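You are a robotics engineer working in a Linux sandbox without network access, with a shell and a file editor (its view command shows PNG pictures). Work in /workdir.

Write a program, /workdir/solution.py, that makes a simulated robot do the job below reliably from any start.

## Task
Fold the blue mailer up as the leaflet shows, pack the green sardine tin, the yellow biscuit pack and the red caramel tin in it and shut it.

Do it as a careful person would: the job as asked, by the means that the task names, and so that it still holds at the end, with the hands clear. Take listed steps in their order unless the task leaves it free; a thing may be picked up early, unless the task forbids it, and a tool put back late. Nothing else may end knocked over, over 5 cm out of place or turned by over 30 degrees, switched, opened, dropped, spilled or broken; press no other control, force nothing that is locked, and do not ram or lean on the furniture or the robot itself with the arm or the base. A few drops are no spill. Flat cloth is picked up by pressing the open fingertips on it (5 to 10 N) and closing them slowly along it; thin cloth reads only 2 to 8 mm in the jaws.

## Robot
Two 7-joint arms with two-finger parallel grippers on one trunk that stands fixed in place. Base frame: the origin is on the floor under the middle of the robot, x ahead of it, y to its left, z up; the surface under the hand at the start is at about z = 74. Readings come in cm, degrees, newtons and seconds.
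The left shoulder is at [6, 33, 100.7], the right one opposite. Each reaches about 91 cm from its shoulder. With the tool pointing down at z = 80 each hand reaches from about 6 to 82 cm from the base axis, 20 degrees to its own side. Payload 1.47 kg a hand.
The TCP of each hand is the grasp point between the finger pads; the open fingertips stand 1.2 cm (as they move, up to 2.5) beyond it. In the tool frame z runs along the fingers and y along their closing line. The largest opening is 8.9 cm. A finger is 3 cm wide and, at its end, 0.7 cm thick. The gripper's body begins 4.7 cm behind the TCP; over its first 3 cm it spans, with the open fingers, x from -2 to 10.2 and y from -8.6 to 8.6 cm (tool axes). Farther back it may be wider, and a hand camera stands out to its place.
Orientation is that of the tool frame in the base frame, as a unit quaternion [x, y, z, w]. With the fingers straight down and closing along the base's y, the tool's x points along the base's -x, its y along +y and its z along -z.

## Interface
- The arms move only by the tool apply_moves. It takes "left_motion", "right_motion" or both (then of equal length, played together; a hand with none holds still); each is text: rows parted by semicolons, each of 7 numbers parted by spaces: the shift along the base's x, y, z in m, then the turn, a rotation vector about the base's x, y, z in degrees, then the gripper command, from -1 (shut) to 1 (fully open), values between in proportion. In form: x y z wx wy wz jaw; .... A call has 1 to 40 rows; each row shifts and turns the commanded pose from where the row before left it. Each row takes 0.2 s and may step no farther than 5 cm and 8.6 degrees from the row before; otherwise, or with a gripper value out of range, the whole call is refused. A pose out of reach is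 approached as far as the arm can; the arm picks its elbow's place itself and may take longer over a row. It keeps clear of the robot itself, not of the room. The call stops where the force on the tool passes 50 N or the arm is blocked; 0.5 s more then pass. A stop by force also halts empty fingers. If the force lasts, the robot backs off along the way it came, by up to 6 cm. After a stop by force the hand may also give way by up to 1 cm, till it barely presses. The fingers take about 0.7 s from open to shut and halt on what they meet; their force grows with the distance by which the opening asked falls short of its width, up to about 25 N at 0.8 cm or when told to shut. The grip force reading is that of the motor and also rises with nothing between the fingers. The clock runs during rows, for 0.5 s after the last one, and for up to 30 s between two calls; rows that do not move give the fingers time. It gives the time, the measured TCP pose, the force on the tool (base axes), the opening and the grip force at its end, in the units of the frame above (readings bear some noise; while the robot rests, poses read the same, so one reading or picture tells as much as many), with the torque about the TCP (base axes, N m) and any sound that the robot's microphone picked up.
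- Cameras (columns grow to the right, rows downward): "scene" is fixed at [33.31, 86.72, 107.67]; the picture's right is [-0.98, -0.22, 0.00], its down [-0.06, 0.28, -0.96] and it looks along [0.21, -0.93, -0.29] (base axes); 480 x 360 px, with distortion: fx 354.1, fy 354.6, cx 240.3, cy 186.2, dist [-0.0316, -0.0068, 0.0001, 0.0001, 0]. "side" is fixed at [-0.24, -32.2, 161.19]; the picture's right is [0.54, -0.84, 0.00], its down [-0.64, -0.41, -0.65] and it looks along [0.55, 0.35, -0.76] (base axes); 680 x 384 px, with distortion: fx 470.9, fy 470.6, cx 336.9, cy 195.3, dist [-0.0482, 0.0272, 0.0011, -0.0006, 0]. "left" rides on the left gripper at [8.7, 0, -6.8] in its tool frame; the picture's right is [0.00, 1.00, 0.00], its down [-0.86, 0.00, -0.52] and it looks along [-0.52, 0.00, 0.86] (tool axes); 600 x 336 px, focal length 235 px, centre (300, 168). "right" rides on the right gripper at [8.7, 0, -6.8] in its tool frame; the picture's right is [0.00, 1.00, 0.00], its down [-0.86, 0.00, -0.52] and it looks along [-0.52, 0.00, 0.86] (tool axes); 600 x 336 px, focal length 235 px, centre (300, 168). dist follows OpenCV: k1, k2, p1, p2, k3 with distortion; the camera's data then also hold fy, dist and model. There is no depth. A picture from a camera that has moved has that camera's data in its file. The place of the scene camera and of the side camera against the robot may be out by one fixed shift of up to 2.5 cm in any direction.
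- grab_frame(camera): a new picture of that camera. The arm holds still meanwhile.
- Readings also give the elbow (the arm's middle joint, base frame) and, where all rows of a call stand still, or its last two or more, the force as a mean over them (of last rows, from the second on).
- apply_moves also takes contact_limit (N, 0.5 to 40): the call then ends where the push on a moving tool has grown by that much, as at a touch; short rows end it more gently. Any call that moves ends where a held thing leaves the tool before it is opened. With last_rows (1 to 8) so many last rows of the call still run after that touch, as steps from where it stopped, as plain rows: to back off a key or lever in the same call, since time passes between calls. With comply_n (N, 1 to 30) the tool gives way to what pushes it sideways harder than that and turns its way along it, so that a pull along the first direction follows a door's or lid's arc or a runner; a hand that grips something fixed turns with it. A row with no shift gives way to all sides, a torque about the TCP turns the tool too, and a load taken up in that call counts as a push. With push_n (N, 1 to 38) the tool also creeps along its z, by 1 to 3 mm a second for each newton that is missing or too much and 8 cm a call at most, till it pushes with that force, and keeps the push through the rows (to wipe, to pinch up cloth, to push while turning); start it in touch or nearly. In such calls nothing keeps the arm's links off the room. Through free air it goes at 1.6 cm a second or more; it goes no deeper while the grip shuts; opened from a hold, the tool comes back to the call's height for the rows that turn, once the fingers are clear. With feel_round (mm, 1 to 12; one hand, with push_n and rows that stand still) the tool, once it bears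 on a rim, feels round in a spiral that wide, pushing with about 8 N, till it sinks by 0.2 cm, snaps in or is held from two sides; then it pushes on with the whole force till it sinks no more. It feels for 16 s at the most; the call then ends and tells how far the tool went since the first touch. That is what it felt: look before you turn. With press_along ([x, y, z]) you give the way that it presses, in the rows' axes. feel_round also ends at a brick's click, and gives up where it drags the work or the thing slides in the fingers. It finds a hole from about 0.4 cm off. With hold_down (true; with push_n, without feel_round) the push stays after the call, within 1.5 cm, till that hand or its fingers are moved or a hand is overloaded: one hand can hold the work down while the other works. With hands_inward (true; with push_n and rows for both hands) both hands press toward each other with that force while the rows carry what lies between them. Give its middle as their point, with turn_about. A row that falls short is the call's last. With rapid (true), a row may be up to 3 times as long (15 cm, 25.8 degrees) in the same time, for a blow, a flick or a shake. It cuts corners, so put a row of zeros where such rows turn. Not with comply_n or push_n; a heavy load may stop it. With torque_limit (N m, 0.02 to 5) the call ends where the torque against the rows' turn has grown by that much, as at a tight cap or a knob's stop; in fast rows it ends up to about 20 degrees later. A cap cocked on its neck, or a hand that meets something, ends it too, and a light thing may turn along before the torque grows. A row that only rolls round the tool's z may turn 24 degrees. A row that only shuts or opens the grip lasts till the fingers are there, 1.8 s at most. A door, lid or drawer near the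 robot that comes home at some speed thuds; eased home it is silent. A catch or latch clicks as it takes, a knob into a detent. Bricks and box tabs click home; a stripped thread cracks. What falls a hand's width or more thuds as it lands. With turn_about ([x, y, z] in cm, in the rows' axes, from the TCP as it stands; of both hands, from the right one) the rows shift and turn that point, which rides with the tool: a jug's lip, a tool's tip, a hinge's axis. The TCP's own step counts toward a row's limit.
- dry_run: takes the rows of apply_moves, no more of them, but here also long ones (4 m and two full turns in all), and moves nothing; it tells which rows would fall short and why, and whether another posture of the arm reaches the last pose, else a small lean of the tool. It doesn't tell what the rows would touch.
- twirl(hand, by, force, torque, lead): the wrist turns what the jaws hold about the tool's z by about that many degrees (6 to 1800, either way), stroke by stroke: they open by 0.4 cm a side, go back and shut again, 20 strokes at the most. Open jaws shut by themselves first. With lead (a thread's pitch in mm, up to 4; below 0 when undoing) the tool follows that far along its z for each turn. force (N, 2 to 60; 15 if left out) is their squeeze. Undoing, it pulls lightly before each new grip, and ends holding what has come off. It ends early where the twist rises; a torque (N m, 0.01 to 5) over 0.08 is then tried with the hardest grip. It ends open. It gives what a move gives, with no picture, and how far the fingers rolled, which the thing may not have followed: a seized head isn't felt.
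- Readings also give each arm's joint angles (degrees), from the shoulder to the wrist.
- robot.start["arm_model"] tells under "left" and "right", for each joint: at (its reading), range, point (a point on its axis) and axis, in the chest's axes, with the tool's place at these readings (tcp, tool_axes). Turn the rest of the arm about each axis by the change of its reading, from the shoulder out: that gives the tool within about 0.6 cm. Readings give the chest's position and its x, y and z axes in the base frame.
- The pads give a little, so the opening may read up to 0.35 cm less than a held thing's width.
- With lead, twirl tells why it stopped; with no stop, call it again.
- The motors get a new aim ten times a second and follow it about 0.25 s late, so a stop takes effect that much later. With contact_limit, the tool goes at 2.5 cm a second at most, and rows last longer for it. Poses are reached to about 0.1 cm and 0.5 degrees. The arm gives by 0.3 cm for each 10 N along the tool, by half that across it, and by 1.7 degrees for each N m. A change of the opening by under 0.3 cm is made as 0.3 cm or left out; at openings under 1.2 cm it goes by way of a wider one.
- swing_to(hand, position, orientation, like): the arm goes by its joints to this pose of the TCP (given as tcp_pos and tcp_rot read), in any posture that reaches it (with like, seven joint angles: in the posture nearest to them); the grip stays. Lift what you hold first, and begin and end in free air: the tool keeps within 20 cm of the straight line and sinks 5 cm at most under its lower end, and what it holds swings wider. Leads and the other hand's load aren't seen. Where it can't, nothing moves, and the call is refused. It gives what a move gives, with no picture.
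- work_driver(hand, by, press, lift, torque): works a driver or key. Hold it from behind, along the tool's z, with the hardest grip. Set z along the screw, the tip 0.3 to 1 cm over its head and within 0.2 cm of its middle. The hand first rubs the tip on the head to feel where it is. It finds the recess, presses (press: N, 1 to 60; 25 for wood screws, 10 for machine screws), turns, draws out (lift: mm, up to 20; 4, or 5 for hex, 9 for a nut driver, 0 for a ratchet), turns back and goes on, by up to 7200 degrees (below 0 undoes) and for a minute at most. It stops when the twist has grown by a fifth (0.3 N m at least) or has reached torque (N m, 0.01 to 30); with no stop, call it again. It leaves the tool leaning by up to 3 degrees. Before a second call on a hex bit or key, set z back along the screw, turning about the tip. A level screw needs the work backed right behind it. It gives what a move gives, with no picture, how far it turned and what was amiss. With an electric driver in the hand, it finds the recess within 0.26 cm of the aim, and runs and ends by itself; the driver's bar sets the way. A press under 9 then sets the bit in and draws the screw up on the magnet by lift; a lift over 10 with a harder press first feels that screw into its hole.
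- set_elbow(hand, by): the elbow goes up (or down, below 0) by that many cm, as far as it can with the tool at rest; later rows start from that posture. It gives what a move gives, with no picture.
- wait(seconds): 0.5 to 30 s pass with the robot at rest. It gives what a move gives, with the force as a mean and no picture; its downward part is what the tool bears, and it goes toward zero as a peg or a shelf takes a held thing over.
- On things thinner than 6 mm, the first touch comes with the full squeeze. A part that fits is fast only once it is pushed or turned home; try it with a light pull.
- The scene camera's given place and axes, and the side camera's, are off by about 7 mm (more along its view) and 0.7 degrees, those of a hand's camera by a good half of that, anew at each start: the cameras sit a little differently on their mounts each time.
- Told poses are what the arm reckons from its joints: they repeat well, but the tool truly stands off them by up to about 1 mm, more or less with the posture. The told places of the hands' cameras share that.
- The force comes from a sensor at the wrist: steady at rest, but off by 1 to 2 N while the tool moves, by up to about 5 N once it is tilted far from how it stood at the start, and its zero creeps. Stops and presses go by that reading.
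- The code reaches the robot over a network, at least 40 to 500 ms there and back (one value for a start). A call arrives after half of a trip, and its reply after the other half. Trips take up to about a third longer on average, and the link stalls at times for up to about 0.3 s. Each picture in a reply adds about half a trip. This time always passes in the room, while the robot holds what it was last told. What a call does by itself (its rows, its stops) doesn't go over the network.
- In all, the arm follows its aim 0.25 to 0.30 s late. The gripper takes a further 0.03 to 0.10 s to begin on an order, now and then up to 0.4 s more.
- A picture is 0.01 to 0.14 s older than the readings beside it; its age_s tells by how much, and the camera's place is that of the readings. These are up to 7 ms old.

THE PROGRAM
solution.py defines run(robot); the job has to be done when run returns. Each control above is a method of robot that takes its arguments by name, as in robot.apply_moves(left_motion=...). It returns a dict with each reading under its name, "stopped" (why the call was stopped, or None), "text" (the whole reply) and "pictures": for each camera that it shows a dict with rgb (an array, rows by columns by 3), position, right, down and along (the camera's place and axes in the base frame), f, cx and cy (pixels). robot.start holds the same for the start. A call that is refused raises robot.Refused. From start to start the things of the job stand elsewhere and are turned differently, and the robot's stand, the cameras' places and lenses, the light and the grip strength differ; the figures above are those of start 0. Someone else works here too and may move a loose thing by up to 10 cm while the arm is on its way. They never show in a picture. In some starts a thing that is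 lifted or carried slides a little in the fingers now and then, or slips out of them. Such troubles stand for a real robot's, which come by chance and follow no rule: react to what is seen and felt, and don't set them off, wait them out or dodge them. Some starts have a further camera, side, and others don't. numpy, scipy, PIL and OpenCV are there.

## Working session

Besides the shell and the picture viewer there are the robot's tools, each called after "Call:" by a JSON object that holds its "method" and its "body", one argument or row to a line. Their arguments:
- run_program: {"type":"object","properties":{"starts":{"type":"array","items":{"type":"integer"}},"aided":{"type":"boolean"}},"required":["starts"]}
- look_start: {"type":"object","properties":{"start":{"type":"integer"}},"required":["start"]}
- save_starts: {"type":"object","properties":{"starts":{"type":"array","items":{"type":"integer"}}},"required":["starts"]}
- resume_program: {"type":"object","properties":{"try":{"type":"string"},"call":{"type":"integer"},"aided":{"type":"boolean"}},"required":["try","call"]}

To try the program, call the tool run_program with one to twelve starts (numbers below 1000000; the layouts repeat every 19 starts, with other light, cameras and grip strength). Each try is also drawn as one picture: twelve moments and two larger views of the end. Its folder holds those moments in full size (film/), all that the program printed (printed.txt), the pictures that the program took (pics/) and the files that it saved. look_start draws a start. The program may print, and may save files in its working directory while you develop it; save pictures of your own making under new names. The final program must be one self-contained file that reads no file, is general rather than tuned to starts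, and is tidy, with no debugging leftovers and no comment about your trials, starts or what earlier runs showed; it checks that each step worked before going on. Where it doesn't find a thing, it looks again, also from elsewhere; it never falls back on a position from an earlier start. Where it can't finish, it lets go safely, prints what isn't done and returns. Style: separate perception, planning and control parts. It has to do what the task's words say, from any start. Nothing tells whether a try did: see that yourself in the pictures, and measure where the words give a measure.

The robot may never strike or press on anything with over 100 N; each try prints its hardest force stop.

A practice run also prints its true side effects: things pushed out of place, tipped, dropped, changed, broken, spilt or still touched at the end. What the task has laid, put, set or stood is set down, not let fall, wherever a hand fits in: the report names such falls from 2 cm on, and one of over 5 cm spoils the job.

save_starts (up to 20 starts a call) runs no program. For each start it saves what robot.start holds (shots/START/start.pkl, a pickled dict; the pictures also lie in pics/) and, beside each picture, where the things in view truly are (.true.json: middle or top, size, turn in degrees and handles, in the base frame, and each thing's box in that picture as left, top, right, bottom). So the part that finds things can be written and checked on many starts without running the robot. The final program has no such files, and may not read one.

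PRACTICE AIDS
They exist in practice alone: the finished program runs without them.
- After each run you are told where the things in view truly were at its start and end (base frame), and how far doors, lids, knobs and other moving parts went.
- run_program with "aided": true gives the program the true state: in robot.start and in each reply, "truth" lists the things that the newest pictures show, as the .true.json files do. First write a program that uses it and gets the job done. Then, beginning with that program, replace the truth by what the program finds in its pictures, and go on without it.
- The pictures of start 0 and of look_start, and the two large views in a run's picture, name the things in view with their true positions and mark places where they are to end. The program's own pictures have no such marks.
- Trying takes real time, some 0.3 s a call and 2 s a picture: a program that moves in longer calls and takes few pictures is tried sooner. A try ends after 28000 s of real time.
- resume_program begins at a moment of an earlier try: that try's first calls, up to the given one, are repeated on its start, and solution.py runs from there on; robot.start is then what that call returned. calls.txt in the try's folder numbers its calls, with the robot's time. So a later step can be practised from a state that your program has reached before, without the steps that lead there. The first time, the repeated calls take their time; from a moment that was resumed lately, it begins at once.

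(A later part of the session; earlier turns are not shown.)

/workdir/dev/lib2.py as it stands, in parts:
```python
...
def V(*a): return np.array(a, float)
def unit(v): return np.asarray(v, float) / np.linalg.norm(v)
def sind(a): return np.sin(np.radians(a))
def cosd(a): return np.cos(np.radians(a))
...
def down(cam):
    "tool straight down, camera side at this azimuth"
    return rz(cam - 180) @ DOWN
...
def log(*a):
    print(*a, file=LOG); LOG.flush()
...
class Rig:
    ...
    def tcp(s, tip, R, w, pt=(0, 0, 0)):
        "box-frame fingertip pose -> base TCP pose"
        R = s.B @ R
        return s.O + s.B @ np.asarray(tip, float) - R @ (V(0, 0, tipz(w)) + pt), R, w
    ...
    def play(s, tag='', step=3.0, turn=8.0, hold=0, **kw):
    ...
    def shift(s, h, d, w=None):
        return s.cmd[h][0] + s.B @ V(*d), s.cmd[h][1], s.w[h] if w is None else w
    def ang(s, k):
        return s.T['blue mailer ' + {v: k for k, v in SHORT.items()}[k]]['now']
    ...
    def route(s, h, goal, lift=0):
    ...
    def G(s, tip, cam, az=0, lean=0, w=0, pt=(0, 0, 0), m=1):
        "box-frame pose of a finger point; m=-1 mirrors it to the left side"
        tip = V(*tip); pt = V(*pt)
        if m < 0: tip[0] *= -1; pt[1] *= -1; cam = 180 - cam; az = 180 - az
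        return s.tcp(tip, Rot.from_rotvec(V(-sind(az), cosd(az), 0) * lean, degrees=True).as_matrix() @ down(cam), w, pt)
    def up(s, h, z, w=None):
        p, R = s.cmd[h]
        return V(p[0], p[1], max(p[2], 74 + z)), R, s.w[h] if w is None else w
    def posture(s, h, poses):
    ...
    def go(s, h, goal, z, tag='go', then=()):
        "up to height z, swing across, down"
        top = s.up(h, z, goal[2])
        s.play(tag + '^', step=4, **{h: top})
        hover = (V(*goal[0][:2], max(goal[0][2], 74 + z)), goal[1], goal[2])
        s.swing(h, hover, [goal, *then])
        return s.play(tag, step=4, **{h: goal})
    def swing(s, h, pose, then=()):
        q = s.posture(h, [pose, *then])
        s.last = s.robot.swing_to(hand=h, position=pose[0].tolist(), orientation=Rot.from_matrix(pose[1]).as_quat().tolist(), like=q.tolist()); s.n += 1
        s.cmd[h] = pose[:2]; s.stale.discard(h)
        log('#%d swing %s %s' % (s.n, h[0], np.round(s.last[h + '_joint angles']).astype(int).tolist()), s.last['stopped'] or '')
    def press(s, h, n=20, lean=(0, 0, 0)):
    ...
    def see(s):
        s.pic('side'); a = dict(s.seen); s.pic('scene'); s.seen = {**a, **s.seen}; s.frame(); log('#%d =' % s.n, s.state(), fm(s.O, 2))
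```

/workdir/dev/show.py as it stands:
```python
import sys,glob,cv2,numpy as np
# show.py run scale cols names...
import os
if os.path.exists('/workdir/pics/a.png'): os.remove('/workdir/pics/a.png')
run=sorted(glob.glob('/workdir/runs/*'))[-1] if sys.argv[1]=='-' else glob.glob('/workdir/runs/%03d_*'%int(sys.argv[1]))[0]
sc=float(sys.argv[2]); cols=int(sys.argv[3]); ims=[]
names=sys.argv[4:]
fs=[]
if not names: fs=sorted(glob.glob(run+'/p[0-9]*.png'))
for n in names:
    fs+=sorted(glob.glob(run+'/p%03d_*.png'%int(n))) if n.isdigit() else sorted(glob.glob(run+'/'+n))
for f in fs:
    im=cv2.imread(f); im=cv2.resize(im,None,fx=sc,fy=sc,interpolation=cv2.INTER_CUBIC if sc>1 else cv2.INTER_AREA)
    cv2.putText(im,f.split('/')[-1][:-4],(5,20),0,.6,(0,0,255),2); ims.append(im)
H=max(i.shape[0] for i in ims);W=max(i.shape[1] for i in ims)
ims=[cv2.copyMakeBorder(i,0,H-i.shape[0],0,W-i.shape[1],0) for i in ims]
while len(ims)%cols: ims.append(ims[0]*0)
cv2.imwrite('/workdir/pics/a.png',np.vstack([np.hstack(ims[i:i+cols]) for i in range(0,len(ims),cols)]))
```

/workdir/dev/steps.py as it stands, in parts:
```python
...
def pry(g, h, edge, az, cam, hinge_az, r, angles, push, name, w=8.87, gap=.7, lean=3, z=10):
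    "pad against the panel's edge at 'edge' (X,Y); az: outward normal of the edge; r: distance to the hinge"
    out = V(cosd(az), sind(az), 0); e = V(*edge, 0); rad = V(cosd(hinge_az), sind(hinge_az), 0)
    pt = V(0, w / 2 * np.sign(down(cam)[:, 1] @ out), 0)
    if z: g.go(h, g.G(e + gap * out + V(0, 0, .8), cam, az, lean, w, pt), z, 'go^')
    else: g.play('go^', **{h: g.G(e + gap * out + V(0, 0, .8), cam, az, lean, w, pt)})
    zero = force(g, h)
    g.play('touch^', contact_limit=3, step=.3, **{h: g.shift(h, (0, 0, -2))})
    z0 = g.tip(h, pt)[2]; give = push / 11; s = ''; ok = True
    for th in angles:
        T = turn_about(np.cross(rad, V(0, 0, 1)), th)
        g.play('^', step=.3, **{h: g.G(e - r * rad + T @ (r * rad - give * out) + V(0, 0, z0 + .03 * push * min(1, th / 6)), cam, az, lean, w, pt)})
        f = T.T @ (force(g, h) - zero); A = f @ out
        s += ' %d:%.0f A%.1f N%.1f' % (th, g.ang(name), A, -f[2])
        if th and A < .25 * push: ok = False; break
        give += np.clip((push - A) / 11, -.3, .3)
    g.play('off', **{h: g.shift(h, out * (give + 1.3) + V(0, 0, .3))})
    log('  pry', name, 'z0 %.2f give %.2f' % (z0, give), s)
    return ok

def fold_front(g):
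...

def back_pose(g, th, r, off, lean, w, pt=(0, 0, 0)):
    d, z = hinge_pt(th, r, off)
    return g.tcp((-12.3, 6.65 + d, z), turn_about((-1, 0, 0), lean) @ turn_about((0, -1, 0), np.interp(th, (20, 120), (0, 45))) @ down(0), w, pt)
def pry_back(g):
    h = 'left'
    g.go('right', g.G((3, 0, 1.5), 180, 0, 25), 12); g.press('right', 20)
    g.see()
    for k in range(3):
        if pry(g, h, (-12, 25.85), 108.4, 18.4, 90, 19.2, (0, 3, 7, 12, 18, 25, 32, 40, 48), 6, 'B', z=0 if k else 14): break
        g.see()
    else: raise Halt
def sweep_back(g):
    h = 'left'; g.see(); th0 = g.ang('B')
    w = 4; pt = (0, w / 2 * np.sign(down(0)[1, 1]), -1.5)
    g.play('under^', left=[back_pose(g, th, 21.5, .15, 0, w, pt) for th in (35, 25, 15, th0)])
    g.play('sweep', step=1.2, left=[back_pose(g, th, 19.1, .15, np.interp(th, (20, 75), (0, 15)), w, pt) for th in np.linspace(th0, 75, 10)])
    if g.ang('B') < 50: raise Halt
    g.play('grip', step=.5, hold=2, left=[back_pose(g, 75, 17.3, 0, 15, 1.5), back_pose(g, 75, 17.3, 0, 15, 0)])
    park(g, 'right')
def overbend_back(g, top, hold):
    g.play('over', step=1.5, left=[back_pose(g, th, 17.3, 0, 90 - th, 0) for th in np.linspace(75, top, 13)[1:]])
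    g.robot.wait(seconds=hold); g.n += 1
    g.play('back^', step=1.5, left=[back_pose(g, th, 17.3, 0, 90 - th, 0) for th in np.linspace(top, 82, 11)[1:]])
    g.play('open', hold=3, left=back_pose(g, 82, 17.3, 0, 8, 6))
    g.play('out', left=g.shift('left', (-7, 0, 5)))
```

Call:
{"method": "resume_program", "body": {
  "try": "032_start7",
  "call": 81,
  "aided": true
}}

```text
start 7: the program ran to its end; ended at 166 s after 4 calls; force stops 0; side effects: gift mailer is still touched; picture: runs/033_start7/film.png
truly, at the start (base frame, cm): blue mailer middle [53.8, 21.2, 74.1], turned -96.0 degrees; green sardine tin middle [47.0, -22.1, 76.0], turned -68.0 degrees; blue mailer inside top [54.2, 21.2, 74.3], turned -96.0 degrees; yellow biscuit pack middle [55.8, -18.5, 76.0], turned -68.0 degrees; red caramel tin middle [64.4, -15.0, 76.0], turned -68.0 degrees; blue mailer front wall middle [43.5, 22.4, 74.1], turned to 0.0 degrees (shut 90.0, open 0.0); blue mailer right front ear middle [42.2, 8.9, 74.1], turned to -0.0 degrees (shut 90.0, open 0.0); goods board middle [56.2, -18.3, 74.5], turned -68.0 degrees; blue mailer right outer wall middle [52.3, 6.7, 74.1], turned to 0.0 degrees (shut 90.0, open 0.0); blue mailer right wall top middle [51.8, 2.7, 74.1], turned to 0.0 degrees (shut 90.0, open 0.0); blue mailer right inner wall middle [51.4, -1.3, 74.1], turned to 0.0 degrees (shut 90.0, open 0.0); blue mailer left front ear middle [45.1, 35.8, 74.1], turned to -0.0 degrees (shut 90.0, open 0.0); blue mailer back wall middle [64.2, 20.1, 74.1], turned to -0.0 degrees (shut 90.0, open 0.0); blue mailer right back ear middle [62.6, 6.7, 74.1], turned to 0.0 degrees (shut 90.0, open 0.0); blue mailer left outer wall middle [55.4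, 35.8, 74.1], turned to 0.0 degrees (shut 90.0, open 0.0); blue mailer left wall top middle [55.8, 39.8, 74.1], turned to 0.0 degrees (shut 90.0, open 0.0)
truly, at the end (base frame, cm): blue mailer middle [43.8, 24.8, 74.1], turned -90.0 degrees; blue mailer inside top [44.2, 24.8, 74.3], turned -90.0 degrees; yellow biscuit pack middle [55.8, -18.5, 76.0], turned -68.0 degrees; blue mailer front wall middle [36.6, 24.7, 77.8], turned to 81.6 degrees (shut 90.0, open 0.0); blue mailer right outer wall middle [43.9, 10.2, 74.2], turned to 0.1 degrees (shut 90.0, open 0.0); blue mailer back wall middle [54.2, 24.9, 74.4], turned to 4.2 degrees (shut 90.0, open 0.0); blue mailer right front ear middle [36.7, 11.2, 77.7], turned to -1.1 degrees (shut 90.0, open 0.0); blue mailer right back ear middle [54.2, 11.4, 74.4], turned to 0.0 degrees (shut 90.0, open 0.0); blue mailer right wall top middle [43.9, 6.1, 74.2], turned to 0.0 degrees (shut 90.0, open 0.0); blue mailer left outer wall middle [43.7, 39.4, 74.2], turned to 0.0 degrees (shut 90.0, open 0.0); blue mailer left front ear middle [36.5, 38.2, 77.7], turned to -1.1 degrees (shut 90.0, open 0.0); blue mailer right inner wall middle [44.0, 2.1, 74.2], turned to -0.0 degrees (shut 90.0, open 0.0); blue mailer left back ear middle [53.9, 38.4, 74.4], turned to 0.1 degrees (shut 90.0, open 0.0); blue mailer left lid wing middle [64.3, 37.5, 75.9], turned to 0.9 degrees (shut 90.0, open 0.0); blue mailer lid middle [64.3, 25.0, 75.8], turned to 5.7 degrees (shut 90.0, open 0.0); blue mailer right lid wing middle [64.5, 12.4, 75.9], turned to 0.9 degrees (shut 90.0, open 0.0)
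truly, parts that move: blue mailer front wall turns from 90 (shut) to 0 (open) degrees: 0 at the start, 0 to 137.8 on the way, 81.6 at the end; blue mailer right front ear turns from 90 (shut) to 0 (open) degrees: -0 at the start, -4.5 to -0 on the way, -1.1 at the end; blue mailer right outer wall turns from 90 (shut) to 0 (open) degrees: 0 at the start, 0 to 0.3 on the way, 0.1 at the end; blue mailer right wall top turns from 90 (shut) to 0 (open) degrees: 0 at the start, 0 to 0 on the way, 0 at the end; blue mailer right inner wall turns from 90 (shut) to 0 (open) degrees: 0 at the start, 0 to 0 on the way, -0 at the end; blue mailer left front ear turns from 90 (shut) to 0 (open) degrees: -0 at the start, -4.5 to -0 on the way, -1.1 at the end; blue mailer back wall turns from 90 (shut) to 0 (open) degrees: -0 at the start, -0 to 11.8 on the way, 4.2 at the end; blue mailer right back ear turns from 90 (shut) to 0 (open) degrees: 0 at the start, 0 to 0.1 on the way, 0 at the end
```

```bash
cd /workdir && ./L 300; python3 dev/show.py - 0.8 2
```

```text
#83 = F=82 lfe=-1 rfe=-1 lw=1 box=(43.9,24.8,74.1) y-90 t0 (43.94,24.84,74.00)
#85 sweep t=166 l:(-11.7,9.5,17.8) e(-.00,.06,.04) f(.2,.0,.2) r:f(1,-2,21) | F=82 B=4 lfe=-1 rfe=-1 L=6 lw=1 box=(43.8,24.8,74.1) y-90 t0 
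HALT
```

```bash
cd /workdir && python3 - <<'E'
s=open('dev/steps.py').read()
a=s.index('def sweep_back'); b=s.index("    if g.ang('B') < 50")
s=s[:a]+'''def sweep_back(g):
    h = 'left'; g.see(); th0 = 17
    def at(th, r, w=8.87):
        return back_pose(g, th, r, .15, np.interp(th, (20, 75), (3, 15)), w, (0, w / 2 * np.sign(down(0)[1, 1]), -1.7))
    g.play('under', left=[at(th, 22) for th in (45, 35, 25, th0 - 1)])
    g.play('sweep', step=1.2, left=[at(th, 19.1, np.interp(th, (35, 70), (8.87, 3))) for th in np.linspace(th0, 75, 10)])
'''+s[b:]
s=s.replace("(0, 3, 7, 12, 18, 25, 32, 40, 48), 6","(0, 3, 7, 12, 18, 25, 33, 42, 51, 60), 6")
s=s.replace("**{h: g.shift(h, out * (give + 1.3) + V(0, 0, .3))}","**{h: g.shift(h, T @ out * (give + .8) + out * .7)}")
open('dev/steps.py','w').write(s)
E
./X <<'E'
def main(robot):
    g = Rig(robot, 66); g.see()
    pry(g, 'left', (-12, 25.85), 108.4, 18.4, 90, 19.2, (0, 3, 7, 12, 18, 25, 33, 42, 51, 60), 6, 'B', z=14)
    sweep_back(g)
    overbend_back(g, 138, 15)
    g.see()
E
```

```text
(no output)
```

Call:
{"method": "resume_program", "body": {
  "try": "032_start7",
  "call": 66,
  "aided": true
}}

```text
start 7: the program ran to its end; ended at 208 s after 31 calls; force stops 0; side effects: none; picture: runs/034_start7/film.png
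truly, at the start (base frame, cm): blue mailer middle [53.8, 21.2, 74.1], turned -96.0 degrees; green sardine tin middle [47.0, -22.1, 76.0], turned -68.0 degrees; blue mailer inside top [54.2, 21.2, 74.3], turned -96.0 degrees; yellow biscuit pack middle [55.8, -18.5, 76.0], turned -68.0 degrees; red caramel tin middle [64.4, -15.0, 76.0], turned -68.0 degrees; blue mailer front wall middle [43.5, 22.4, 74.1], turned to 0.0 degrees (shut 90.0, open 0.0); blue mailer right front ear middle [42.2, 8.9, 74.1], turned to -0.0 degrees (shut 90.0, open 0.0); goods board middle [56.2, -18.3, 74.5], turned -68.0 degrees; blue mailer right outer wall middle [52.3, 6.7, 74.1], turned to 0.0 degrees (shut 90.0, open 0.0); blue mailer right wall top middle [51.8, 2.7, 74.1], turned to 0.0 degrees (shut 90.0, open 0.0); blue mailer right inner wall middle [51.4, -1.3, 74.1], turned to 0.0 degrees (shut 90.0, open 0.0); blue mailer left front ear middle [45.1, 35.8, 74.1], turned to -0.0 degrees (shut 90.0, open 0.0); blue mailer back wall middle [64.2, 20.1, 74.1], turned to -0.0 degrees (shut 90.0, open 0.0); blue mailer right back ear middle [62.6, 6.7, 74.1], turned to 0.0 degrees (shut 90.0, open 0.0); blue mailer left outer wall middle [55.4, 35.8, 74.1], turned to 0.0 degrees (shut 90.0, open 0.0); blue mailer left wall top middle [55.8, 39.8, 74.1], turned to 0.0 degrees (shut 90.0, open 0.0)
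truly, at the end (base frame, cm): blue mailer middle [38.6, 25.1, 74.2], turned -91.0 degrees; green sardine tin middle [47.0, -22.1, 76.0], turned -68.0 degrees; blue mailer inside top [39.0, 25.1, 74.3], turned -91.0 degrees; yellow biscuit pack middle [55.8, -18.5, 76.0], turned -68.0 degrees; red caramel tin middle [64.4, -15.0, 76.0], turned -68.0 degrees; blue mailer left lid wing middle [54.3, 37.3, 83.5], turned to 5.1 degrees (shut 90.0, open 0.0); blue mailer tuck flap middle [57.6, 24.7, 92.7], turned to 0.0 degrees (shut 90.0, open 0.0); blue mailer left back ear middle [48.8, 38.4, 75.6], turned to 0.1 degrees (shut 90.0, open 0.0); blue mailer lid middle [54.3, 24.7, 83.4], turned to 46.2 degrees (shut 90.0, open 0.0); blue mailer left inner wall middle [39.1, 47.8, 74.2], turned to 0.7 degrees (shut 90.0, open 0.0); blue mailer left wall top middle [39.0, 43.8, 74.2], turned to 0.5 degrees (shut 90.0, open 0.0); blue mailer left outer wall middle [38.9, 39.7, 74.2], turned to 0.0 degrees (shut 90.0, open 0.0); blue mailer left front ear middle [31.6, 38.7, 77.7], turned to -1.0 degrees (shut 90.0, open 0.0); blue mailer back wall middle [48.7, 24.9, 75.7], turned to 24.2 degrees (shut 90.0, open 0.0); goods board middle [56.2, -18.3, 74.5], turned -68.0 degrees; blue mailer right inner wall middle [38.1, 2.4, 74.2], turned to 0.2 degrees (shut 90.0, open 0.0)
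truly, parts that move: blue mailer front wall turns from 90 (shut) to 0 (open) degrees: 0 at the start, 0 to 137.8 on the way, 80.6 at the end; blue mailer right front ear turns from 90 (shut) to 0 (open) degrees: -0 at the start, -4.5 to -0 on the way, -1.1 at the end; blue mailer right outer wall turns from 90 (shut) to 0 (open) degrees: 0 at the start, 0 to 0.1 on the way, 0 at the end; blue mailer right wall top turns from 90 (shut) to 0 (open) degrees: 0 at the start, 0 to 0 on the way, 0 at the end; blue mailer right inner wall turns from 90 (shut) to 0 (open) degrees: 0 at the start, 0 to 0.2 on the way, 0.2 at the end; blue mailer left front ear turns from 90 (shut) to 0 (open) degrees: -0 at the start, -4.5 to -0 on the way, -1 at the end; blue mailer back wall turns from 90 (shut) to 0 (open) degrees: -0 at the start, -0 to 60.2 on the way, 24.2 at the end; blue mailer right back ear turns from 90 (shut) to 0 (open) degrees: 0 at the start, 0 to 0.1 on the way, 0 at the end
```

```bash
cd /workdir && ./L 300
```

```text
#68 = F=82 lfe=-1 rfe=-1 box=(44.0,24.9,74.1) y-90 t0 (43.96,24.88,74.00)
#70 swing l [-4, 33, 1, 86, 0, 64, -74] 
#83 off t=160 l:(-11.0,13.1,17.6) e(.06,.03,-.09) f(-.3,.2,.6) r:f(0,-1,20) | F=82 B=13 lfe=-1 rfe=-1 L=-2 lw=1 box=(43.9,24.8,74.1) y-90 t0 
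 pry B z0 0.03 give 0.90 0:0 A6.1 N-0.0 3:2 A3.9 N-0.0 7:5 A6.4 N0.5 12:8 A5.3 N0.8 18:12 A3.9 N1.4 25:17 A6.0 N1.7 33:24 A6.1 N1.3 42:33 A5.5 N1.7 51:41 A6.2 N1.6 60:49 A6.7 N1.6
#85 = F=82 B=13 lfe=-1 rfe=-1 L=-2 lw=1 (43.88,24.82,74.00)
#86 under t=164 l:(-12.3,23.4,4.5) e(-.01,.10,-.07) f(-.2,.1,.6) r:f(-0,-1,20) | F=82 B=13 lfe=-1 rfe=-1 L=-2 lw=1 
#87 sweep t=169 l:(-11.5,9.9,17.4) e(.12,.04,-.03) f(.7,1.5,.8) r:f(2,-3,20) | F=82 B=57 rfe=-1 L=27 lw=3 box=(43.6,24.7,74.1) y-89 t0 
#88 grip t=172 l:(-12.2,11.3,16.9) e(.10,.16,.05) f(.1,2.9,1.1) r:f(2,-3,20) | F=82 B=60 rfe=-1 L=21 lw=2 
#90 swing r [18, -27, 1, 137, 0, 70, 18] 
#91 over t=182 l:(-12.2,-6.2,11.7) e(.09,.04,-.05) f(.0,.9,2.8) | F=81 B=49 lfe=-1 rfe=-1 lo=1 lt=1 li=1 L=93 lw=17 box=(29.8,27.6,74.2) y-116 t1 
#94 open t=205 l:(-12.3,9.1,17.3) e(.04,.03,-.03) f(-.1,-.1,.0) | F=81 B=24 lfe=-1 li=1 L=46 lw=5 box=(38.6,25.1,74.2) y-91 t0 
#95 out t=207 l:(-19.2,9.0,22.2) e(.09,-.01,-.10) f(.1,-.2,.1) | F=81 B=24 lfe=-1 li=1 L=46 lw=5 
#97 = F=81 B=24 lfe=-1 li=1 L=46 lw=5 (38.62,25.07,74.00)
```

```bash
cd /workdir && python3 - <<'E'
s=open('dev/steps.py').read()
a=s.index('def back_pose')
s=s[:a]+'''def axes(z, y):
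    z = unit(z); y = unit(y - (y @ z) * z)
    return np.c_[np.cross(y, z), y, z]
def lid_push(g, th, X=-11, side=1):
    u, n, l = V(0, cosd(th), sind(th)), V(0, -sind(th), cosd(th)), V(-1, 0, 0)
    e, a, w = np.interp(th, (0, 60), (36, 0)), np.interp(th, (0, 80), (0, 28)), np.interp(th, (20, 70), (8.87, 1.6))
    R = axes(-(cosd(e) * (cosd(a) * l + sind(a) * u) + sind(e) * n), side * n)
    return g.tcp(V(X, 6.65, .15) + 16.5 * u + np.interp(th, (0, 30), (.8, -.15)) * n, R, w, (0, -side * w / 2, 0))
def pry_back(g):
    h = 'left'
    g.go('right', g.G((3, 0, 1.5), 180, 0, 25), 12); g.press('right', 20)
    g.see()
    for k in range(3):
        if pry(g, h, (-12, 25.85), 108.4, 18.4, 90, 19.2, (0, 3, 7, 12, 18, 25, 33, 42), 6, 'B', z=0 if k else 14): break
        g.see()
    else: raise Halt
def sweep_back(g, side=1, top=138):
    h = 'left'; g.see()
    at = lambda th, X=-11: lid_push(g, th, X, side)
    g.go(h, at(0, -22), 20, 'go^', then=[at(th) for th in range(0, 141, 20)])
    g.play('in', step=1.5, left=at(0))
    g.play('sweep', step=2, left=[at(th) for th in range(6, 85, 6)])
    if g.ang('B') < 50: raise Halt
    g.play('back', step=2, left=[at(th) for th in range(78, 29, -6)])
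    g.go('right', g.G((22.5, 0, 1.5), 0, w=8.87), 14); g.press('right', 25)
    g.see()
    g.play('over', step=2, left=[at(th) for th in np.linspace(30, top, 19)[1:]])
    g.robot.wait(seconds=15); g.n += 1
    g.play('back', step=2, left=[at(th) for th in np.linspace(top, 80, 11)[1:]])
    g.play('out', left=[at(80, -24)])
'''
open('dev/steps.py','w').write(s)
E
./X <<'E'
def main(robot):
    g = Rig(robot, 83)
    for side in (1, -1):
        log(side, lid_push(g, 0, side=side)[1][:, 0].round(1), g.posture('left', [lid_push(g, 0, -22, side)] + [lid_push(g, th, side=side) for th in range(0, 141, 20)]).round())
    sweep_back(g, -1)
    g.see()
E
```

```text
(no output)
```

Call:
{"method": "resume_program", "body": {
  "try": "034_start7",
  "call": 83,
  "aided": true
}}

```text
start 7: the program ran to its end; ended at 221 s after 22 calls; force stops 0; side effects: gift mailer right inner is still touched; picture: runs/035_start7/film.png
truly, at the start (base frame, cm): blue mailer middle [53.8, 21.2, 74.1], turned -96.0 degrees; green sardine tin middle [47.0, -22.1, 76.0], turned -68.0 degrees; blue mailer inside top [54.2, 21.2, 74.3], turned -96.0 degrees; yellow biscuit pack middle [55.8, -18.5, 76.0], turned -68.0 degrees; red caramel tin middle [64.4, -15.0, 76.0], turned -68.0 degrees; blue mailer front wall middle [43.5, 22.4, 74.1], turned to 0.0 degrees (shut 90.0, open 0.0); blue mailer right front ear middle [42.2, 8.9, 74.1], turned to -0.0 degrees (shut 90.0, open 0.0); goods board middle [56.2, -18.3, 74.5], turned -68.0 degrees; blue mailer right outer wall middle [52.3, 6.7, 74.1], turned to 0.0 degrees (shut 90.0, open 0.0); blue mailer right wall top middle [51.8, 2.7, 74.1], turned to 0.0 degrees (shut 90.0, open 0.0); blue mailer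 right inner wall middle [51.4, -1.3, 74.1], turned to 0.0 degrees (shut 90.0, open 0.0); blue mailer left front ear middle [45.1, 35.8, 74.1], turned to -0.0 degrees (shut 90.0, open 0.0); blue mailer back wall middle [64.2, 20.1, 74.1], turned to -0.0 degrees (shut 90.0, open 0.0); blue mailer right back ear middle [62.6, 6.7, 74.1], turned to 0.0 degrees (shut 90.0, open 0.0); blue mailer left outer wall middle [55.4, 35.8, 74.1], turned to 0.0 degrees (shut 90.0, open 0.0); blue mailer left wall top middle [55.8, 39.8, 74.1], turned to 0.0 degrees (shut 90.0, open 0.0)
truly, at the end (base frame, cm): blue mailer middle [43.9, 24.5, 74.2], turned -92.0 degrees; blue mailer inside top [44.3, 24.5, 74.3], turned -92.0 degrees; yellow biscuit pack middle [55.8, -18.5, 76.0], turned -68.0 degrees; red caramel tin middle [64.4, -15.0, 76.0], turned -68.0 degrees; blue mailer right inner wall middle [43.1, 1.8, 74.1], turned to 0.2 degrees (shut 90.0, open 0.0); blue mailer right wall top middle [43.3, 5.8, 74.1], turned to -0.2 degrees (shut 90.0, open 0.0); blue mailer right outer wall middle [43.4, 9.9, 74.2], turned to -0.1 degrees (shut 90.0, open 0.0); blue mailer right back ear middle [51.0, 10.8, 77.7], turned to -0.5 degrees (shut 90.0, open 0.0); blue mailer right front ear middle [36.2, 11.3, 77.7], turned to -1.1 degrees (shut 90.0, open 0.0); blue mailer left lid wing middle [54.3, 36.7, 87.8], turned to 1.5 degrees (shut 90.0, open 0.0); blue mailer right lid wing middle [53.5, 11.7, 87.8], turned to 0.0 degrees (shut 90.0, open 0.0); blue mailer left back ear middle [51.9, 37.8, 77.6], turned to -0.5 degrees (shut 90.0, open 0.0); blue mailer left inner wall middle [44.6, 47.2, 74.2], turned to 0.0 degrees (shut 90.0, open 0.0); blue mailer left wall top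 middle [44.5, 43.2, 74.2], turned to 0.0 degrees (shut 90.0, open 0.0); blue mailer left outer wall middle [44.4, 39.1, 74.2], turned to 0.0 degrees (shut 90.0, open 0.0); blue mailer back wall middle [51.5, 24.3, 77.8], turned to 75.3 degrees (shut 90.0, open 0.0)
truly, parts that move: blue mailer front wall turns from 90 (shut) to 0 (open) degrees: 0 at the start, 0 to 81.8 on the way, 81.6 at the end; blue mailer right front ear turns from 90 (shut) to 0 (open) degrees: -0 at the start, -1.1 to -0 on the way, -1.1 at the end; blue mailer right outer wall turns from 90 (shut) to 0 (open) degrees: 0 at the start, -0.1 to 0 on the way, -0.1 at the end; blue mailer right wall top turns from 90 (shut) to 0 (open) degrees: 0 at the start, -0.2 to 0 on the way, -0.2 at the end; blue mailer right inner wall turns from 90 (shut) to 0 (open) degrees: 0 at the start, 0 to 0.2 on the way, 0.2 at the end; blue mailer left front ear turns from 90 (shut) to 0 (open) degrees: -0 at the start, -1.1 to -0 on the way, -1.1 at the end; blue mailer back wall turns from 90 (shut) to 0 (open) degrees: -0 at the start, -0 to 82.5 on the way, 75.3 at the end; blue mailer right back ear turns from 90 (shut) to 0 (open) degrees: 0 at the start, -0.5 to 0.1 on the way, -0.5 at the end
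```

```bash
cd /workdir && ./L 300
```

```text
 margin left -19.8 [-41. 68. 27. 55. 23. 85. -32.]
1 [1. 0. 0.] [-41. 68. 27. 55. 23. 85. -32.]
-1 [-1. -0. 0.] [-28. 66. -0. 54. 46. 92. 140.]
#85 = F=82 B=13 lfe=-1 rfe=-1 L=-2 lw=1 box=(43.9,24.8,74.1) y-90 t0 (43.88,24.82,74.00)
#87 swing l [-28, 55, -3, 50, 48, 104, 150] 
#89 in t=172 l:(-8.9,23.3,4.7) e(-.47,.12,.15) f(-5.7,3.1,1.0) r:f(3,-3,21) | F=82 B=15 lfe=-1 rfe=-1 L=-2 lw=1 box=(44.0,24.6,74.1) y-92 t0 
#90 sweep t=176 l:(-11.0,7.7,16.6) e(.04,-.03,-.02) f(.0,1.3,.7) r:f(3,-1,19) | F=82 B=82 rfe=-1 L=6 lw=7 box=(44.1,24.6,74.1) y-92 t0 
#91 back t=179 l:(-9.9,19.1,11.2) e(.01,-.01,-.07) f(-.7,.0,-.2) r:f(3,-2,20) | F=82 B=35 lfe=-1 rfe=-1 L=1 lw=2 
#93 swing r [44, 14, -1, 114, 0, 52, 133] 
#94 go t=187 r:(22.5,.0,1.5) e(-.03,-.00,.06) f(.3,.4,.3) | B=34 rfe=-1 L=1 lw=2 box=(43.9,24.5,74.2) y-92 t0 
#97 ease t=193 r:(22.5,-.0,.1) e(-.02,-.05,.75) f(-.2,-1.0,25.5) | B=34 rfe=-1 L=1 lw=2 
#99 = B=34 rfe=-1 L=1 lw=2 (43.89,24.51,74.00)
#100 over t=199 l:(-10.9,-6.1,10.7) e(.11,-.02,-.04) f(-.1,1.3,.9) r:f(0,-1,26) | lfe=-1 rfe=-1 L=6 lw=3 
#102 back t=218 l:(-11.0,8.8,16.5) e(.05,-.03,-.03) f(-.1,.3,.2) r:f(0,-2,26) | B=79 rfe=-1 L=1 lw=2 box=(43.9,24.5,74.1) y-92 t0 
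#103 out t=220 l:(-23.9,8.8,16.5) e(.10,-.07,-.01) f(-.2,-.1,.4) r:f(1,-2,26) | B=75 rfe=-1 lw=2 box=(43.9,24.5,74.2) y-92 t0 
#105 = F=82 B=75 rfe=-1 lw=2 (43.86,24.50,74.00)
```

```bash
cd /workdir && python3 - <<'E'
s=open('dev/steps.py').read()
s=s.replace("def lid_push(g, th, X=-11, side=1)","def lid_push(g, th, X=-12.6, side=-1)").replace("def sweep_back(g, side=1, top=138)","def sweep_back(g, side=-1, top=146)").replace("lambda th, X=-11:","lambda th, X=-12.6:")
s+='''
def hold_front(g, h, X, cam):
    g.go(h, g.G((X, -7.4, 10), cam, w=5), 14, 'go^')
    g.play('down^', **{h: g.G((X, -7.4, 4.6), cam, w=5)})
    g.play('pinch', hold=2, **{h: [g.G((X, -6.65, 4.6), cam, w=2.5), g.G((X, -6.65, 4.6), cam, w=0)]})
def bear(g, h, n=10):
    g.play('bear', hold=4, push_n=n, hold_down=True, press_along=[0, 0, -1], **{h: g.shift(h, (0, 0, 0))})

def ear_pose(g, m, k, al, rho, z=1.7, off=0):
    "m: +1 right, -1 left; k: +1 back, -1 front"
    t, n = V(cosd(al), -k * sind(al), 0), V(sind(al), k * cosd(al), 0)
    c = V(10.5, k * (6.65 + (.5 if k > 0 else 0)), z) + rho * t + n * (.15 + off + .37 * abs(n[0]) + 1.6 * abs(n[1]))
    return g.G(c, 270, 0, 55, 0, m=m)
def fold_ears(g, h, m, top=142):
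    for k in (-1, 1):
        arc = [ear_pose(g, m, k, al, np.interp(al, (80, 135), (4.3, 4.9))) for al in np.linspace(0, top, 13)]
        if k < 0: g.go(h, ear_pose(g, m, k, 0, 4.3, off=2), 12, 'go^', then=arc)
        else: g.play('round^', **{h: [g.G((19.5, 0, 2.5), 270, 0, 55, m=m), ear_pose(g, m, k, 0, 9, 2.5, 2), ear_pose(g, m, k, 0, 4.3, off=2)]})
        g.play('ear', step=1.2, **{h: arc})
        g.robot.wait(seconds=3); g.n += 1
        g.play('out', step=1.5, **{h: [arc[-3], arc[-5], g.G((15, k * 2, 2), 270, 0, 55, m=m)]})

def wall_pose(g, m, a, bc, r, lean, w):
    "leading fingertip on the inner wall's outer face"
    psi = a + bc; u = lambda d: V(cosd(d), 0, sind(d))
    n = u(psi - 90)
    P = V(10.82, 0, .15) + 7.51 * u(a) + .69 * u(a + bc / 2) + r * u(psi) + .15 * n
    lead = u(180 - lean)
    sg = np.sign(down(270)[0, 1]) * -1
    return g.G(P, 270, 0, lean, w, (0, sg * (w / 2 + (.65 if lead @ n < 0 else 0)), 0), m=m)
def raise_side(g, h, m):
    for k in range(3):
        if pry(g, h, (26.35 * m, 0), 90 - 90 * m, 270, 90 - 90 * m, 15.53, (0, 3, 7, 12, 18, 25, 33, 42, 52), 5, 'ro' if m > 0 else 'lo', z=0 if k else 12): break
        g.see()
    else: raise Halt
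def roll_side(g, h, m):
    g.play('behind', **{h: [wall_pose(g, m, 35, 0, 10.5, 30, 4), wall_pose(g, m, 15, 0, 10, 50, 0)]})
    g.play('sweep', step=1.5, **{h: [wall_pose(g, m, a, 6, 5.6, 50 if a < 70 else 45, 0) for a in range(15, 91, 15)]})
    g.play('fold', step=1.2, **{h: [wall_pose(g, m, 91, bc, 5.6, np.interp(bc, (6, 90), (45, 20)), np.interp(bc, (6, 60), (0, 8.87))) for bc in range(15, 91, 15)]})
    for bcs in ((100, 110, 120), (130, 140, 150), (160, 170)):
        way = []
        for bc in bcs:
            r = np.interp(bc, (90, 150), (5.6, 4.4)); lean = np.interp(bc, (90, 140), (20, 0))
            w = min(8.87, (1.0 + r * sind(bc) + np.interp(bc, (90, 125), (1.8, 0))) / cosd(lean))
            way.append(wall_pose(g, m, 90, bc, r, lean, w))
        g.play('roll', step=1, hold=1, **{h: way})
    g.play('pinch', hold=3, **{h: g.G((10.47, 0, 3.2), 270, m=m)})
'''
open('dev/steps.py','w').write(s)
E
./X <<'E'
def main(robot):
    g = Rig(robot, 105); g.see()
    hold_front(g, 'left', -6, 180); bear(g, 'left')
    g.play('up^', right=g.up('right', 10))
    g.see()
    fold_ears(g, 'right', 1)
    g.see()
    raise_side(g, 'right', 1)
    g.see()
    roll_side(g, 'right', 1)
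    g.play('open', hold=2, right=g.shift('right', (0, 0, 0), 4))
    g.play('up', right=g.up('right', 20))
    g.see()
E
```

```text
(no output)
```

Call:
{"method": "resume_program", "body": {
  "try": "035_start7",
  "call": 105,
  "aided": true
}}

```text
start 7: the program ran to its end; ended at 335 s after 61 calls; force stops 0; side effects: gift mailer front is still touched; picture: runs/036_start7/film.png
truly, at the start (base frame, cm): blue mailer middle [53.8, 21.2, 74.1], turned -96.0 degrees; green sardine tin middle [47.0, -22.1, 76.0], turned -68.0 degrees; blue mailer inside top [54.2, 21.2, 74.3], turned -96.0 degrees; yellow biscuit pack middle [55.8, -18.5, 76.0], turned -68.0 degrees; red caramel tin middle [64.4, -15.0, 76.0], turned -68.0 degrees; blue mailer front wall middle [43.5, 22.4, 74.1], turned to 0.0 degrees (shut 90.0, open 0.0); blue mailer right front ear middle [42.2, 8.9, 74.1], turned to -0.0 degrees (shut 90.0, open 0.0); goods board middle [56.2, -18.3, 74.5], turned -68.0 degrees; blue mailer right outer wall middle [52.3, 6.7, 74.1], turned to 0.0 degrees (shut 90.0, open 0.0); blue mailer right wall top middle [51.8, 2.7, 74.1], turned to 0.0 degrees (shut 90.0, open 0.0); blue mailer right inner wall middle [51.4, -1.3, 74.1], turned to 0.0 degrees (shut 90.0, open 0.0); blue mailer left front ear middle [45.1, 35.8, 74.1], turned to -0.0 degrees (shut 90.0, open 0.0); blue mailer back wall middle [64.2, 20.1, 74.1], turned to -0.0 degrees (shut 90.0, open 0.0); blue mailer right back ear middle [62.6, 6.7, 74.1], turned to 0.0 degrees (shut 90.0, open 0.0); blue mailer left outer wall middle [55.4, 35.8, 74.1], turned to 0.0 degrees (shut 90.0, open 0.0); blue mailer left wall top middle [55.8, 39.8, 74.1], turned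 to 0.0 degrees (shut 90.0, open 0.0)
truly, at the end (base frame, cm): blue mailer middle [44.1, 24.6, 74.2], turned -92.0 degrees; green sardine tin middle [47.0, -22.1, 76.0], turned -68.0 degrees; blue mailer inside top [44.5, 24.6, 74.3], turned -92.0 degrees; yellow biscuit pack middle [55.8, -18.5, 76.0], turned -68.0 degrees; red caramel tin middle [64.4, -15.0, 76.0], turned -68.0 degrees; blue mailer front wall middle [37.4, 24.9, 77.9], turned to 89.8 degrees (shut 90.0, open 0.0); blue mailer left front ear middle [37.8, 38.4, 77.8], turned to -1.0 degrees (shut 90.0, open 0.0); blue mailer right inner wall middle [43.3, 1.9, 74.2], turned to -1.5 degrees (shut 90.0, open 0.0); blue mailer right wall top middle [43.4, 6.0, 74.2], turned to 0.7 degrees (shut 90.0, open 0.0); blue mailer right outer wall middle [43.6, 10.0, 74.2], turned to 0.3 degrees (shut 90.0, open 0.0); blue mailer left outer wall middle [44.5, 39.2, 74.2], turned to 0.1 degrees (shut 90.0, open 0.0); blue mailer right back ear middle [48.6, 13.4, 78.5], turned to 79.0 degrees (shut 90.0, open 0.0); blue mailer right front ear middle [40.0, 13.8, 77.8], turned to 81.2 degrees (shut 90.0, open 0.0); blue mailer right lid wing middle [54.6, 11.7, 87.5], turned to 0.0 degrees (shut 90.0, open 0.0); blue mailer left wall top middle [44.7, 43.3, 74.2], turned to -0.0 degrees (shut 90.0, open 0.0); blue mailer back wall middle [51.9, 24.4, 77.7], turned to 72.0 degrees (shut 90.0, open 0.0)
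truly, parts that move: blue mailer front wall turns from 90 (shut) to 0 (open) degrees: 0 at the start, 0 to 90.4 on the way, 89.8 at the end; blue mailer right front ear turns from 90 (shut) to 0 (open) degrees: -0 at the start, -1.1 to 81.2 on the way, 81.2 at the end; blue mailer right outer wall turns from 90 (shut) to 0 (open) degrees: 0 at the start, -0.3 to 12.4 on the way, 0.3 at the end; blue mailer right wall top turns from 90 (shut) to 0 (open) degrees: 0 at the start, -0.2 to 0.7 on the way, 0.7 at the end; blue mailer right inner wall turns from 90 (shut) to 0 (open) degrees: 0 at the start, -1.5 to 12.3 on the way, -1.5 at the end; blue mailer left front ear turns from 90 (shut) to 0 (open) degrees: -0 at the start, -1.1 to -0 on the way, -1 at the end; blue mailer back wall turns from 90 (shut) to 0 (open) degrees: -0 at the start, -0 to 82.5 on the way, 72 at the end; blue mailer right back ear turns from 90 (shut) to 0 (open) degrees: 0 at the start, -0.5 to 137.1 on the way, 79 at the end
```

```bash
cd /workdir && ./L 300
```

```text
#107 = F=82 B=75 rfe=-1 lw=2 box=(43.9,24.5,74.2) y-92 t0 (43.86,24.50,74.00)
#109 swing l [2, -25, 2, 157, 2, 49, 91] 
#112 pinch t=231 l:(-6.0,-6.7,4.6) e(.01,-.03,.00) f(-.1,1.1,.1) r:f(0,-2,24) | F=90 B=67 lfe=-1 rfe=-1 
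#113 bear t=233 l:(-6.0,-6.6,4.6) e(.01,.06,-.01) f(-.8,-3.0,9.7) r:f(-0,-3,24) | F=90 B=67 lfe=-1 rfe=-1 
#116 = F=90 B=67 lfe=-1 rfe=-1 (43.90,24.48,74.00)
#118 swing r [42, 4, 7, 142, 113, 34, 128] 
#120 ear t=246 r:(7.6,-2.3,1.7) e(-.03,-.00,.04) f(.5,-.1,.2) l:f(-1,-2,11) | F=90 B=67 lfe=-1 box=(44.1,24.5,74.2) y-92 t0 
#122 out t=252 r:(15.0,-2.0,2.1) e(.03,-.03,.05) f(-.8,-.4,.6) l:f(-2,-3,11) | F=90 B=67 lfe=-1 box=(44.0,24.5,74.2) y-92 t0 
#124 ear t=260 r:(7.7,2.9,1.7) e(.10,.03,-.01) f(-.4,-1.0,1.4) l:f(-2,-1,10) | F=90 B=73 lfe=-1 rbe=137 box=(44.1,24.5,74.2) y-92 t0 
#126 out t=267 r:(15.0,2.0,2.1) e(-.02,-.02,.08) f(-.4,-.0,.5) l:f(-1,-2,11) | F=90 B=72 lfe=-1 rbe=79 box=(44.0,24.5,74.2) y-92 t0 
#128 = F=90 B=72 lfe=-1 rbe=79 lw=12 (44.04,24.50,74.00)
#130 swing r [38, 14, 5, 119, 2, 45, -137] 
#140 off t=294 r:(20.8,-.1,9.2) e(.01,-.13,-.02) f(-.6,.1,.9) l:f(-2,-1,9) | F=90 B=72 lfe=-1 rbe=79 ri=-2 lw=12 box=(44.1,24.6,74.2) y-92 t0 
 pry ro z0 -0.08 give 0.98 0:0 A6.0 N-1.9 3:1 A4.0 N0.4 7:3 A5.2 N0.4 12:6 A3.4 N0.7 18:9 A2.6 N1.2 25:12 A3.0 N1.3 33:0 A-0.3 N0.1
#142 = F=90 B=72 lfe=-1 rbe=79 ri=-1 lw=12 (44.06,24.60,74.00)
#152 off t=314 r:(20.8,-.0,9.2) e(-.02,-.02,-.01) f(-.2,.6,.6) l:f(-2,-1,11) | F=90 B=72 lfe=-1 rbe=79 ri=-1 
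 pry ro z0 -0.09 give 0.74 0:0 A7.2 N-2.3 3:0 A3.8 N0.2 7:2 A4.2 N0.5 12:4 A4.1 N0.6 18:8 A4.1 N0.5 25:12 A3.4 N0.9 33:0 A0.6 N0.3
#154 = F=90 B=72 lfe=-1 rbe=79 ri=-1 (44.06,24.60,74.00)
#164 off t=334 r:(20.9,-.1,9.2) e(.08,-.08,-.02) f(-.0,.8,.6) l:f(-1,-0,10) | F=90 B=72 lfe=-1 rbe=79 ri=-2 box=(44.0,24.7,74.1) y-92 t0 
 pry ro z0 -0.09 give 0.98 0:0 A5.8 N-1.2 3:0 A4.2 N-0.1 7:2 A4.1 N0.3 12:5 A4.0 N0.3 18:9 A3.1 N0.6 25:12 A3.1 N0.9 33:0 A-0.1 N0.0
#166 = F=90 B=72 lfe=-1 rbe=79 ri=-2 box=(44.1,24.6,74.2) y-92 t0 (44.06,24.64,74.00)
HALT
```

```bash
cd /workdir && python3 - <<'E'
s=open('dev/lib2.py').read()
s=s.replace('''    def swing(s, h, pose, then=()):''','''    def travel(s, h, goal, z, tag='travel^', via=()):
        "up to height z, straight across, down"
        way = [s.up(h, z)]
        for v in via: way.append((s.O + s.B @ V(*v), way[-1][1], s.w[h]))
        keep = s.cmd[h]; s.cmd[h] = way[-1][:2]
        way += s.route(h, (V(*goal[0][:2], max(goal[0][2], 74 + z)), goal[1], goal[2])) + [goal]
        s.cmd[h] = keep
        return s.play(tag, step=4, **{h: way})
    def swing(s, h, pose, then=()):''')
open('dev/lib2.py','w').write(s)
s=open('dev/steps.py').read()
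s=s.replace("    if z: g.go(h, g.G(e + gap * out + V(0, 0, .8), cam, az, lean, w, pt), z, 'go^')","    if z: g.travel(h, g.G(e + gap * out + V(0, 0, .8), cam, az, lean, w, pt), z)")
s=s.replace("s = ''; ok = True","s = ''; ok = True; met = False").replace("        if th and A < .25 * push: ok = False; break\n        give += np.clip((push - A) / 11, -.3, .3)","        if met and A < .25 * push: ok = False; break\n        met = met or A > .4 * push\n        if met: give += np.clip((push - A) / 11, -.3, .3) * (th > 0)")
s=s.replace("    return ok\n","    return ok and met\n")
s=s.replace("270, 90 - 90 * m, 15.53, (0, 3, 7, 12, 18, 25, 33, 42, 52), 5, 'ro' if m > 0 else 'lo', z=0 if k else 12)","270, 90 - 90 * m, 7.7, (0, 6, 13, 20, 28, 37, 47, 58, 70, 80), 8, 'ri' if m > 0 else 'li', w=7, lean=4, z=0 if k else 6)")
a=s.index("    g.play('behind'"); b=s.index("    for bcs in")
s=s[:a]+'''    g.play('behind', **{h: [wall_pose(g, m, 0, 60, 11, 20, 5), wall_pose(g, m, 0, 30, 10.5, 45, 0), wall_pose(g, m, 0, 20, 8.5, 45, 0)]})
    g.play('sweep', step=1.5, **{h: [wall_pose(g, m, a, min(45, 25 + a), 5.6, 45 - a / 6, min(8.87, a / 9)) for a in range(0, 91, 15)]})
    g.play('fold', step=1.2, **{h: [wall_pose(g, m, 91, bc, 5.6, np.interp(bc, (45, 90), (30, 20)), 8.87) for bc in range(60, 91, 15)]})
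'''+s[b:]
open('dev/steps.py','w').write(s)
E
./X <<'E'
def main(robot):
    g = Rig(robot, 128); g.see()
    raise_side(g, 'right', 1)
    g.see()
    roll_side(g, 'right', 1)
    g.play('open', hold=2, right=g.shift('right', (0, 0, 0), 4))
    g.play('up', right=g.up('right', 20))
    g.see()
E
```

```text
(no output)
```

Call:
{"method": "resume_program", "body": {
  "try": "036_start7",
  "call": 128,
  "aided": true
}}

```text
start 7: the program ran to its end; ended at 276 s after 5 calls; force stops 0; side effects: gift mailer front is still touched; gift mailer right inner is still touched; picture: runs/037_start7/film.png
truly, at the start (base frame, cm): blue mailer middle [53.8, 21.2, 74.1], turned -96.0 degrees; green sardine tin middle [47.0, -22.1, 76.0], turned -68.0 degrees; blue mailer inside top [54.2, 21.2, 74.3], turned -96.0 degrees; yellow biscuit pack middle [55.8, -18.5, 76.0], turned -68.0 degrees; red caramel tin middle [64.4, -15.0, 76.0], turned -68.0 degrees; blue mailer front wall middle [43.5, 22.4, 74.1], turned to 0.0 degrees (shut 90.0, open 0.0); blue mailer right front ear middle [42.2, 8.9, 74.1], turned to -0.0 degrees (shut 90.0, open 0.0); goods board middle [56.2, -18.3, 74.5], turned -68.0 degrees; blue mailer right outer wall middle [52.3, 6.7, 74.1], turned to 0.0 degrees (shut 90.0, open 0.0); blue mailer right wall top middle [51.8, 2.7, 74.1], turned to 0.0 degrees (shut 90.0, open 0.0); blue mailer right inner wall middle [51.4, -1.3, 74.1], turned to 0.0 degrees (shut 90.0, open 0.0); blue mailer left front ear middle [45.1, 35.8, 74.1], turned to -0.0 degrees (shut 90.0, open 0.0); blue mailer back wall middle [64.2, 20.1, 74.1], turned to -0.0 degrees (shut 90.0, open 0.0); blue mailer right back ear middle [62.6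, 6.7, 74.1], turned to 0.0 degrees (shut 90.0, open 0.0); blue mailer left outer wall middle [55.4, 35.8, 74.1], turned to 0.0 degrees (shut 90.0, open 0.0); blue mailer left wall top middle [55.8, 39.8, 74.1], turned to 0.0 degrees (shut 90.0, open 0.0)
truly, at the end (base frame, cm): blue mailer middle [44.1, 24.6, 74.2], turned -92.0 degrees; green sardine tin middle [47.0, -22.1, 76.0], turned -68.0 degrees; blue mailer inside top [44.5, 24.6, 74.3], turned -92.0 degrees; yellow biscuit pack middle [55.8, -18.5, 76.0], turned -68.0 degrees; red caramel tin middle [64.4, -15.0, 76.0], turned -68.0 degrees; blue mailer right inner wall middle [43.4, 1.9, 74.2], turned to 0.2 degrees (shut 90.0, open 0.0); blue mailer right wall top middle [43.6, 5.9, 74.2], turned to -0.2 degrees (shut 90.0, open 0.0); blue mailer front wall middle [37.4, 24.8, 77.9], turned to 89.6 degrees (shut 90.0, open 0.0); blue mailer left front ear middle [37.8, 38.3, 77.8], turned to -1.1 degrees (shut 90.0, open 0.0); blue mailer right outer wall middle [43.7, 10.0, 74.2], turned to 0.0 degrees (shut 90.0, open 0.0); blue mailer right front ear middle [40.1, 13.7, 77.8], turned to 81.2 degrees (shut 90.0, open 0.0); blue mailer left outer wall middle [44.5, 39.2, 74.2], turned to 0.1 degrees (shut 90.0, open 0.0); blue mailer right back ear middle [48.7, 13.4, 78.5], turned to 79.0 degrees (shut 90.0, open 0.0); blue mailer left wall top middle [44.6, 43.3, 74.2], turned to -0.0 degrees (shut 90.0, open 0.0); blue mailer back wall middle [51.9, 24.4, 77.7], turned to 72.3 degrees (shut 90.0, open 0.0); blue mailer left back ear middle [52.3, 37.9, 77.6], turned to -0.5 degrees (shut 90.0, open 0.0)
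truly, parts that move: blue mailer front wall turns from 90 (shut) to 0 (open) degrees: 0 at the start, 0 to 90.4 on the way, 89.6 at the end; blue mailer right front ear turns from 90 (shut) to 0 (open) degrees: -0 at the start, -1.1 to 142.8 on the way, 81.2 at the end; blue mailer right outer wall turns from 90 (shut) to 0 (open) degrees: 0 at the start, -0.3 to 0 on the way, 0 at the end; blue mailer right wall top turns from 90 (shut) to 0 (open) degrees: 0 at the start, -0.2 to 0 on the way, -0.2 at the end; blue mailer right inner wall turns from 90 (shut) to 0 (open) degrees: 0 at the start, 0 to 0.3 on the way, 0.2 at the end; blue mailer left front ear turns from 90 (shut) to 0 (open) degrees: -0 at the start, -1.1 to -0 on the way, -1.1 at the end; blue mailer back wall turns from 90 (shut) to 0 (open) degrees: -0 at the start, -0 to 73.4 on the way, 72.3 at the end; blue mailer right back ear turns from 90 (shut) to 0 (open) degrees: 0 at the start, -0.5 to 137.1 on the way, 79 at the end
```

```bash
cd /workdir && ./L 300
```

```text
#130 = F=90 B=72 lfe=-1 rfe=81 rbe=79 box=(44.0,24.5,74.2) y-92 t0 (44.04,24.50,74.00)
 route margin right -34.5 [ 65. 21. -24. 123. 19. 37. 209.]
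#133 ^ t=276 r:(22.8,.1,.3) e(.63,.06,-.02) f(3.9,.0,.7) l:f(-3,-1,10) | F=90 B=72 lfe=-1 rfe=81 rbe=79 box=(44.1,24.6,74.2) y-92 t0 ['right hand out of reach, approached as far as the arm can: row 5 (row 5: joint 7 at its end (1 is at the shoulder); short by 0.4 cm and 1.0 degrees)']
HALT
```

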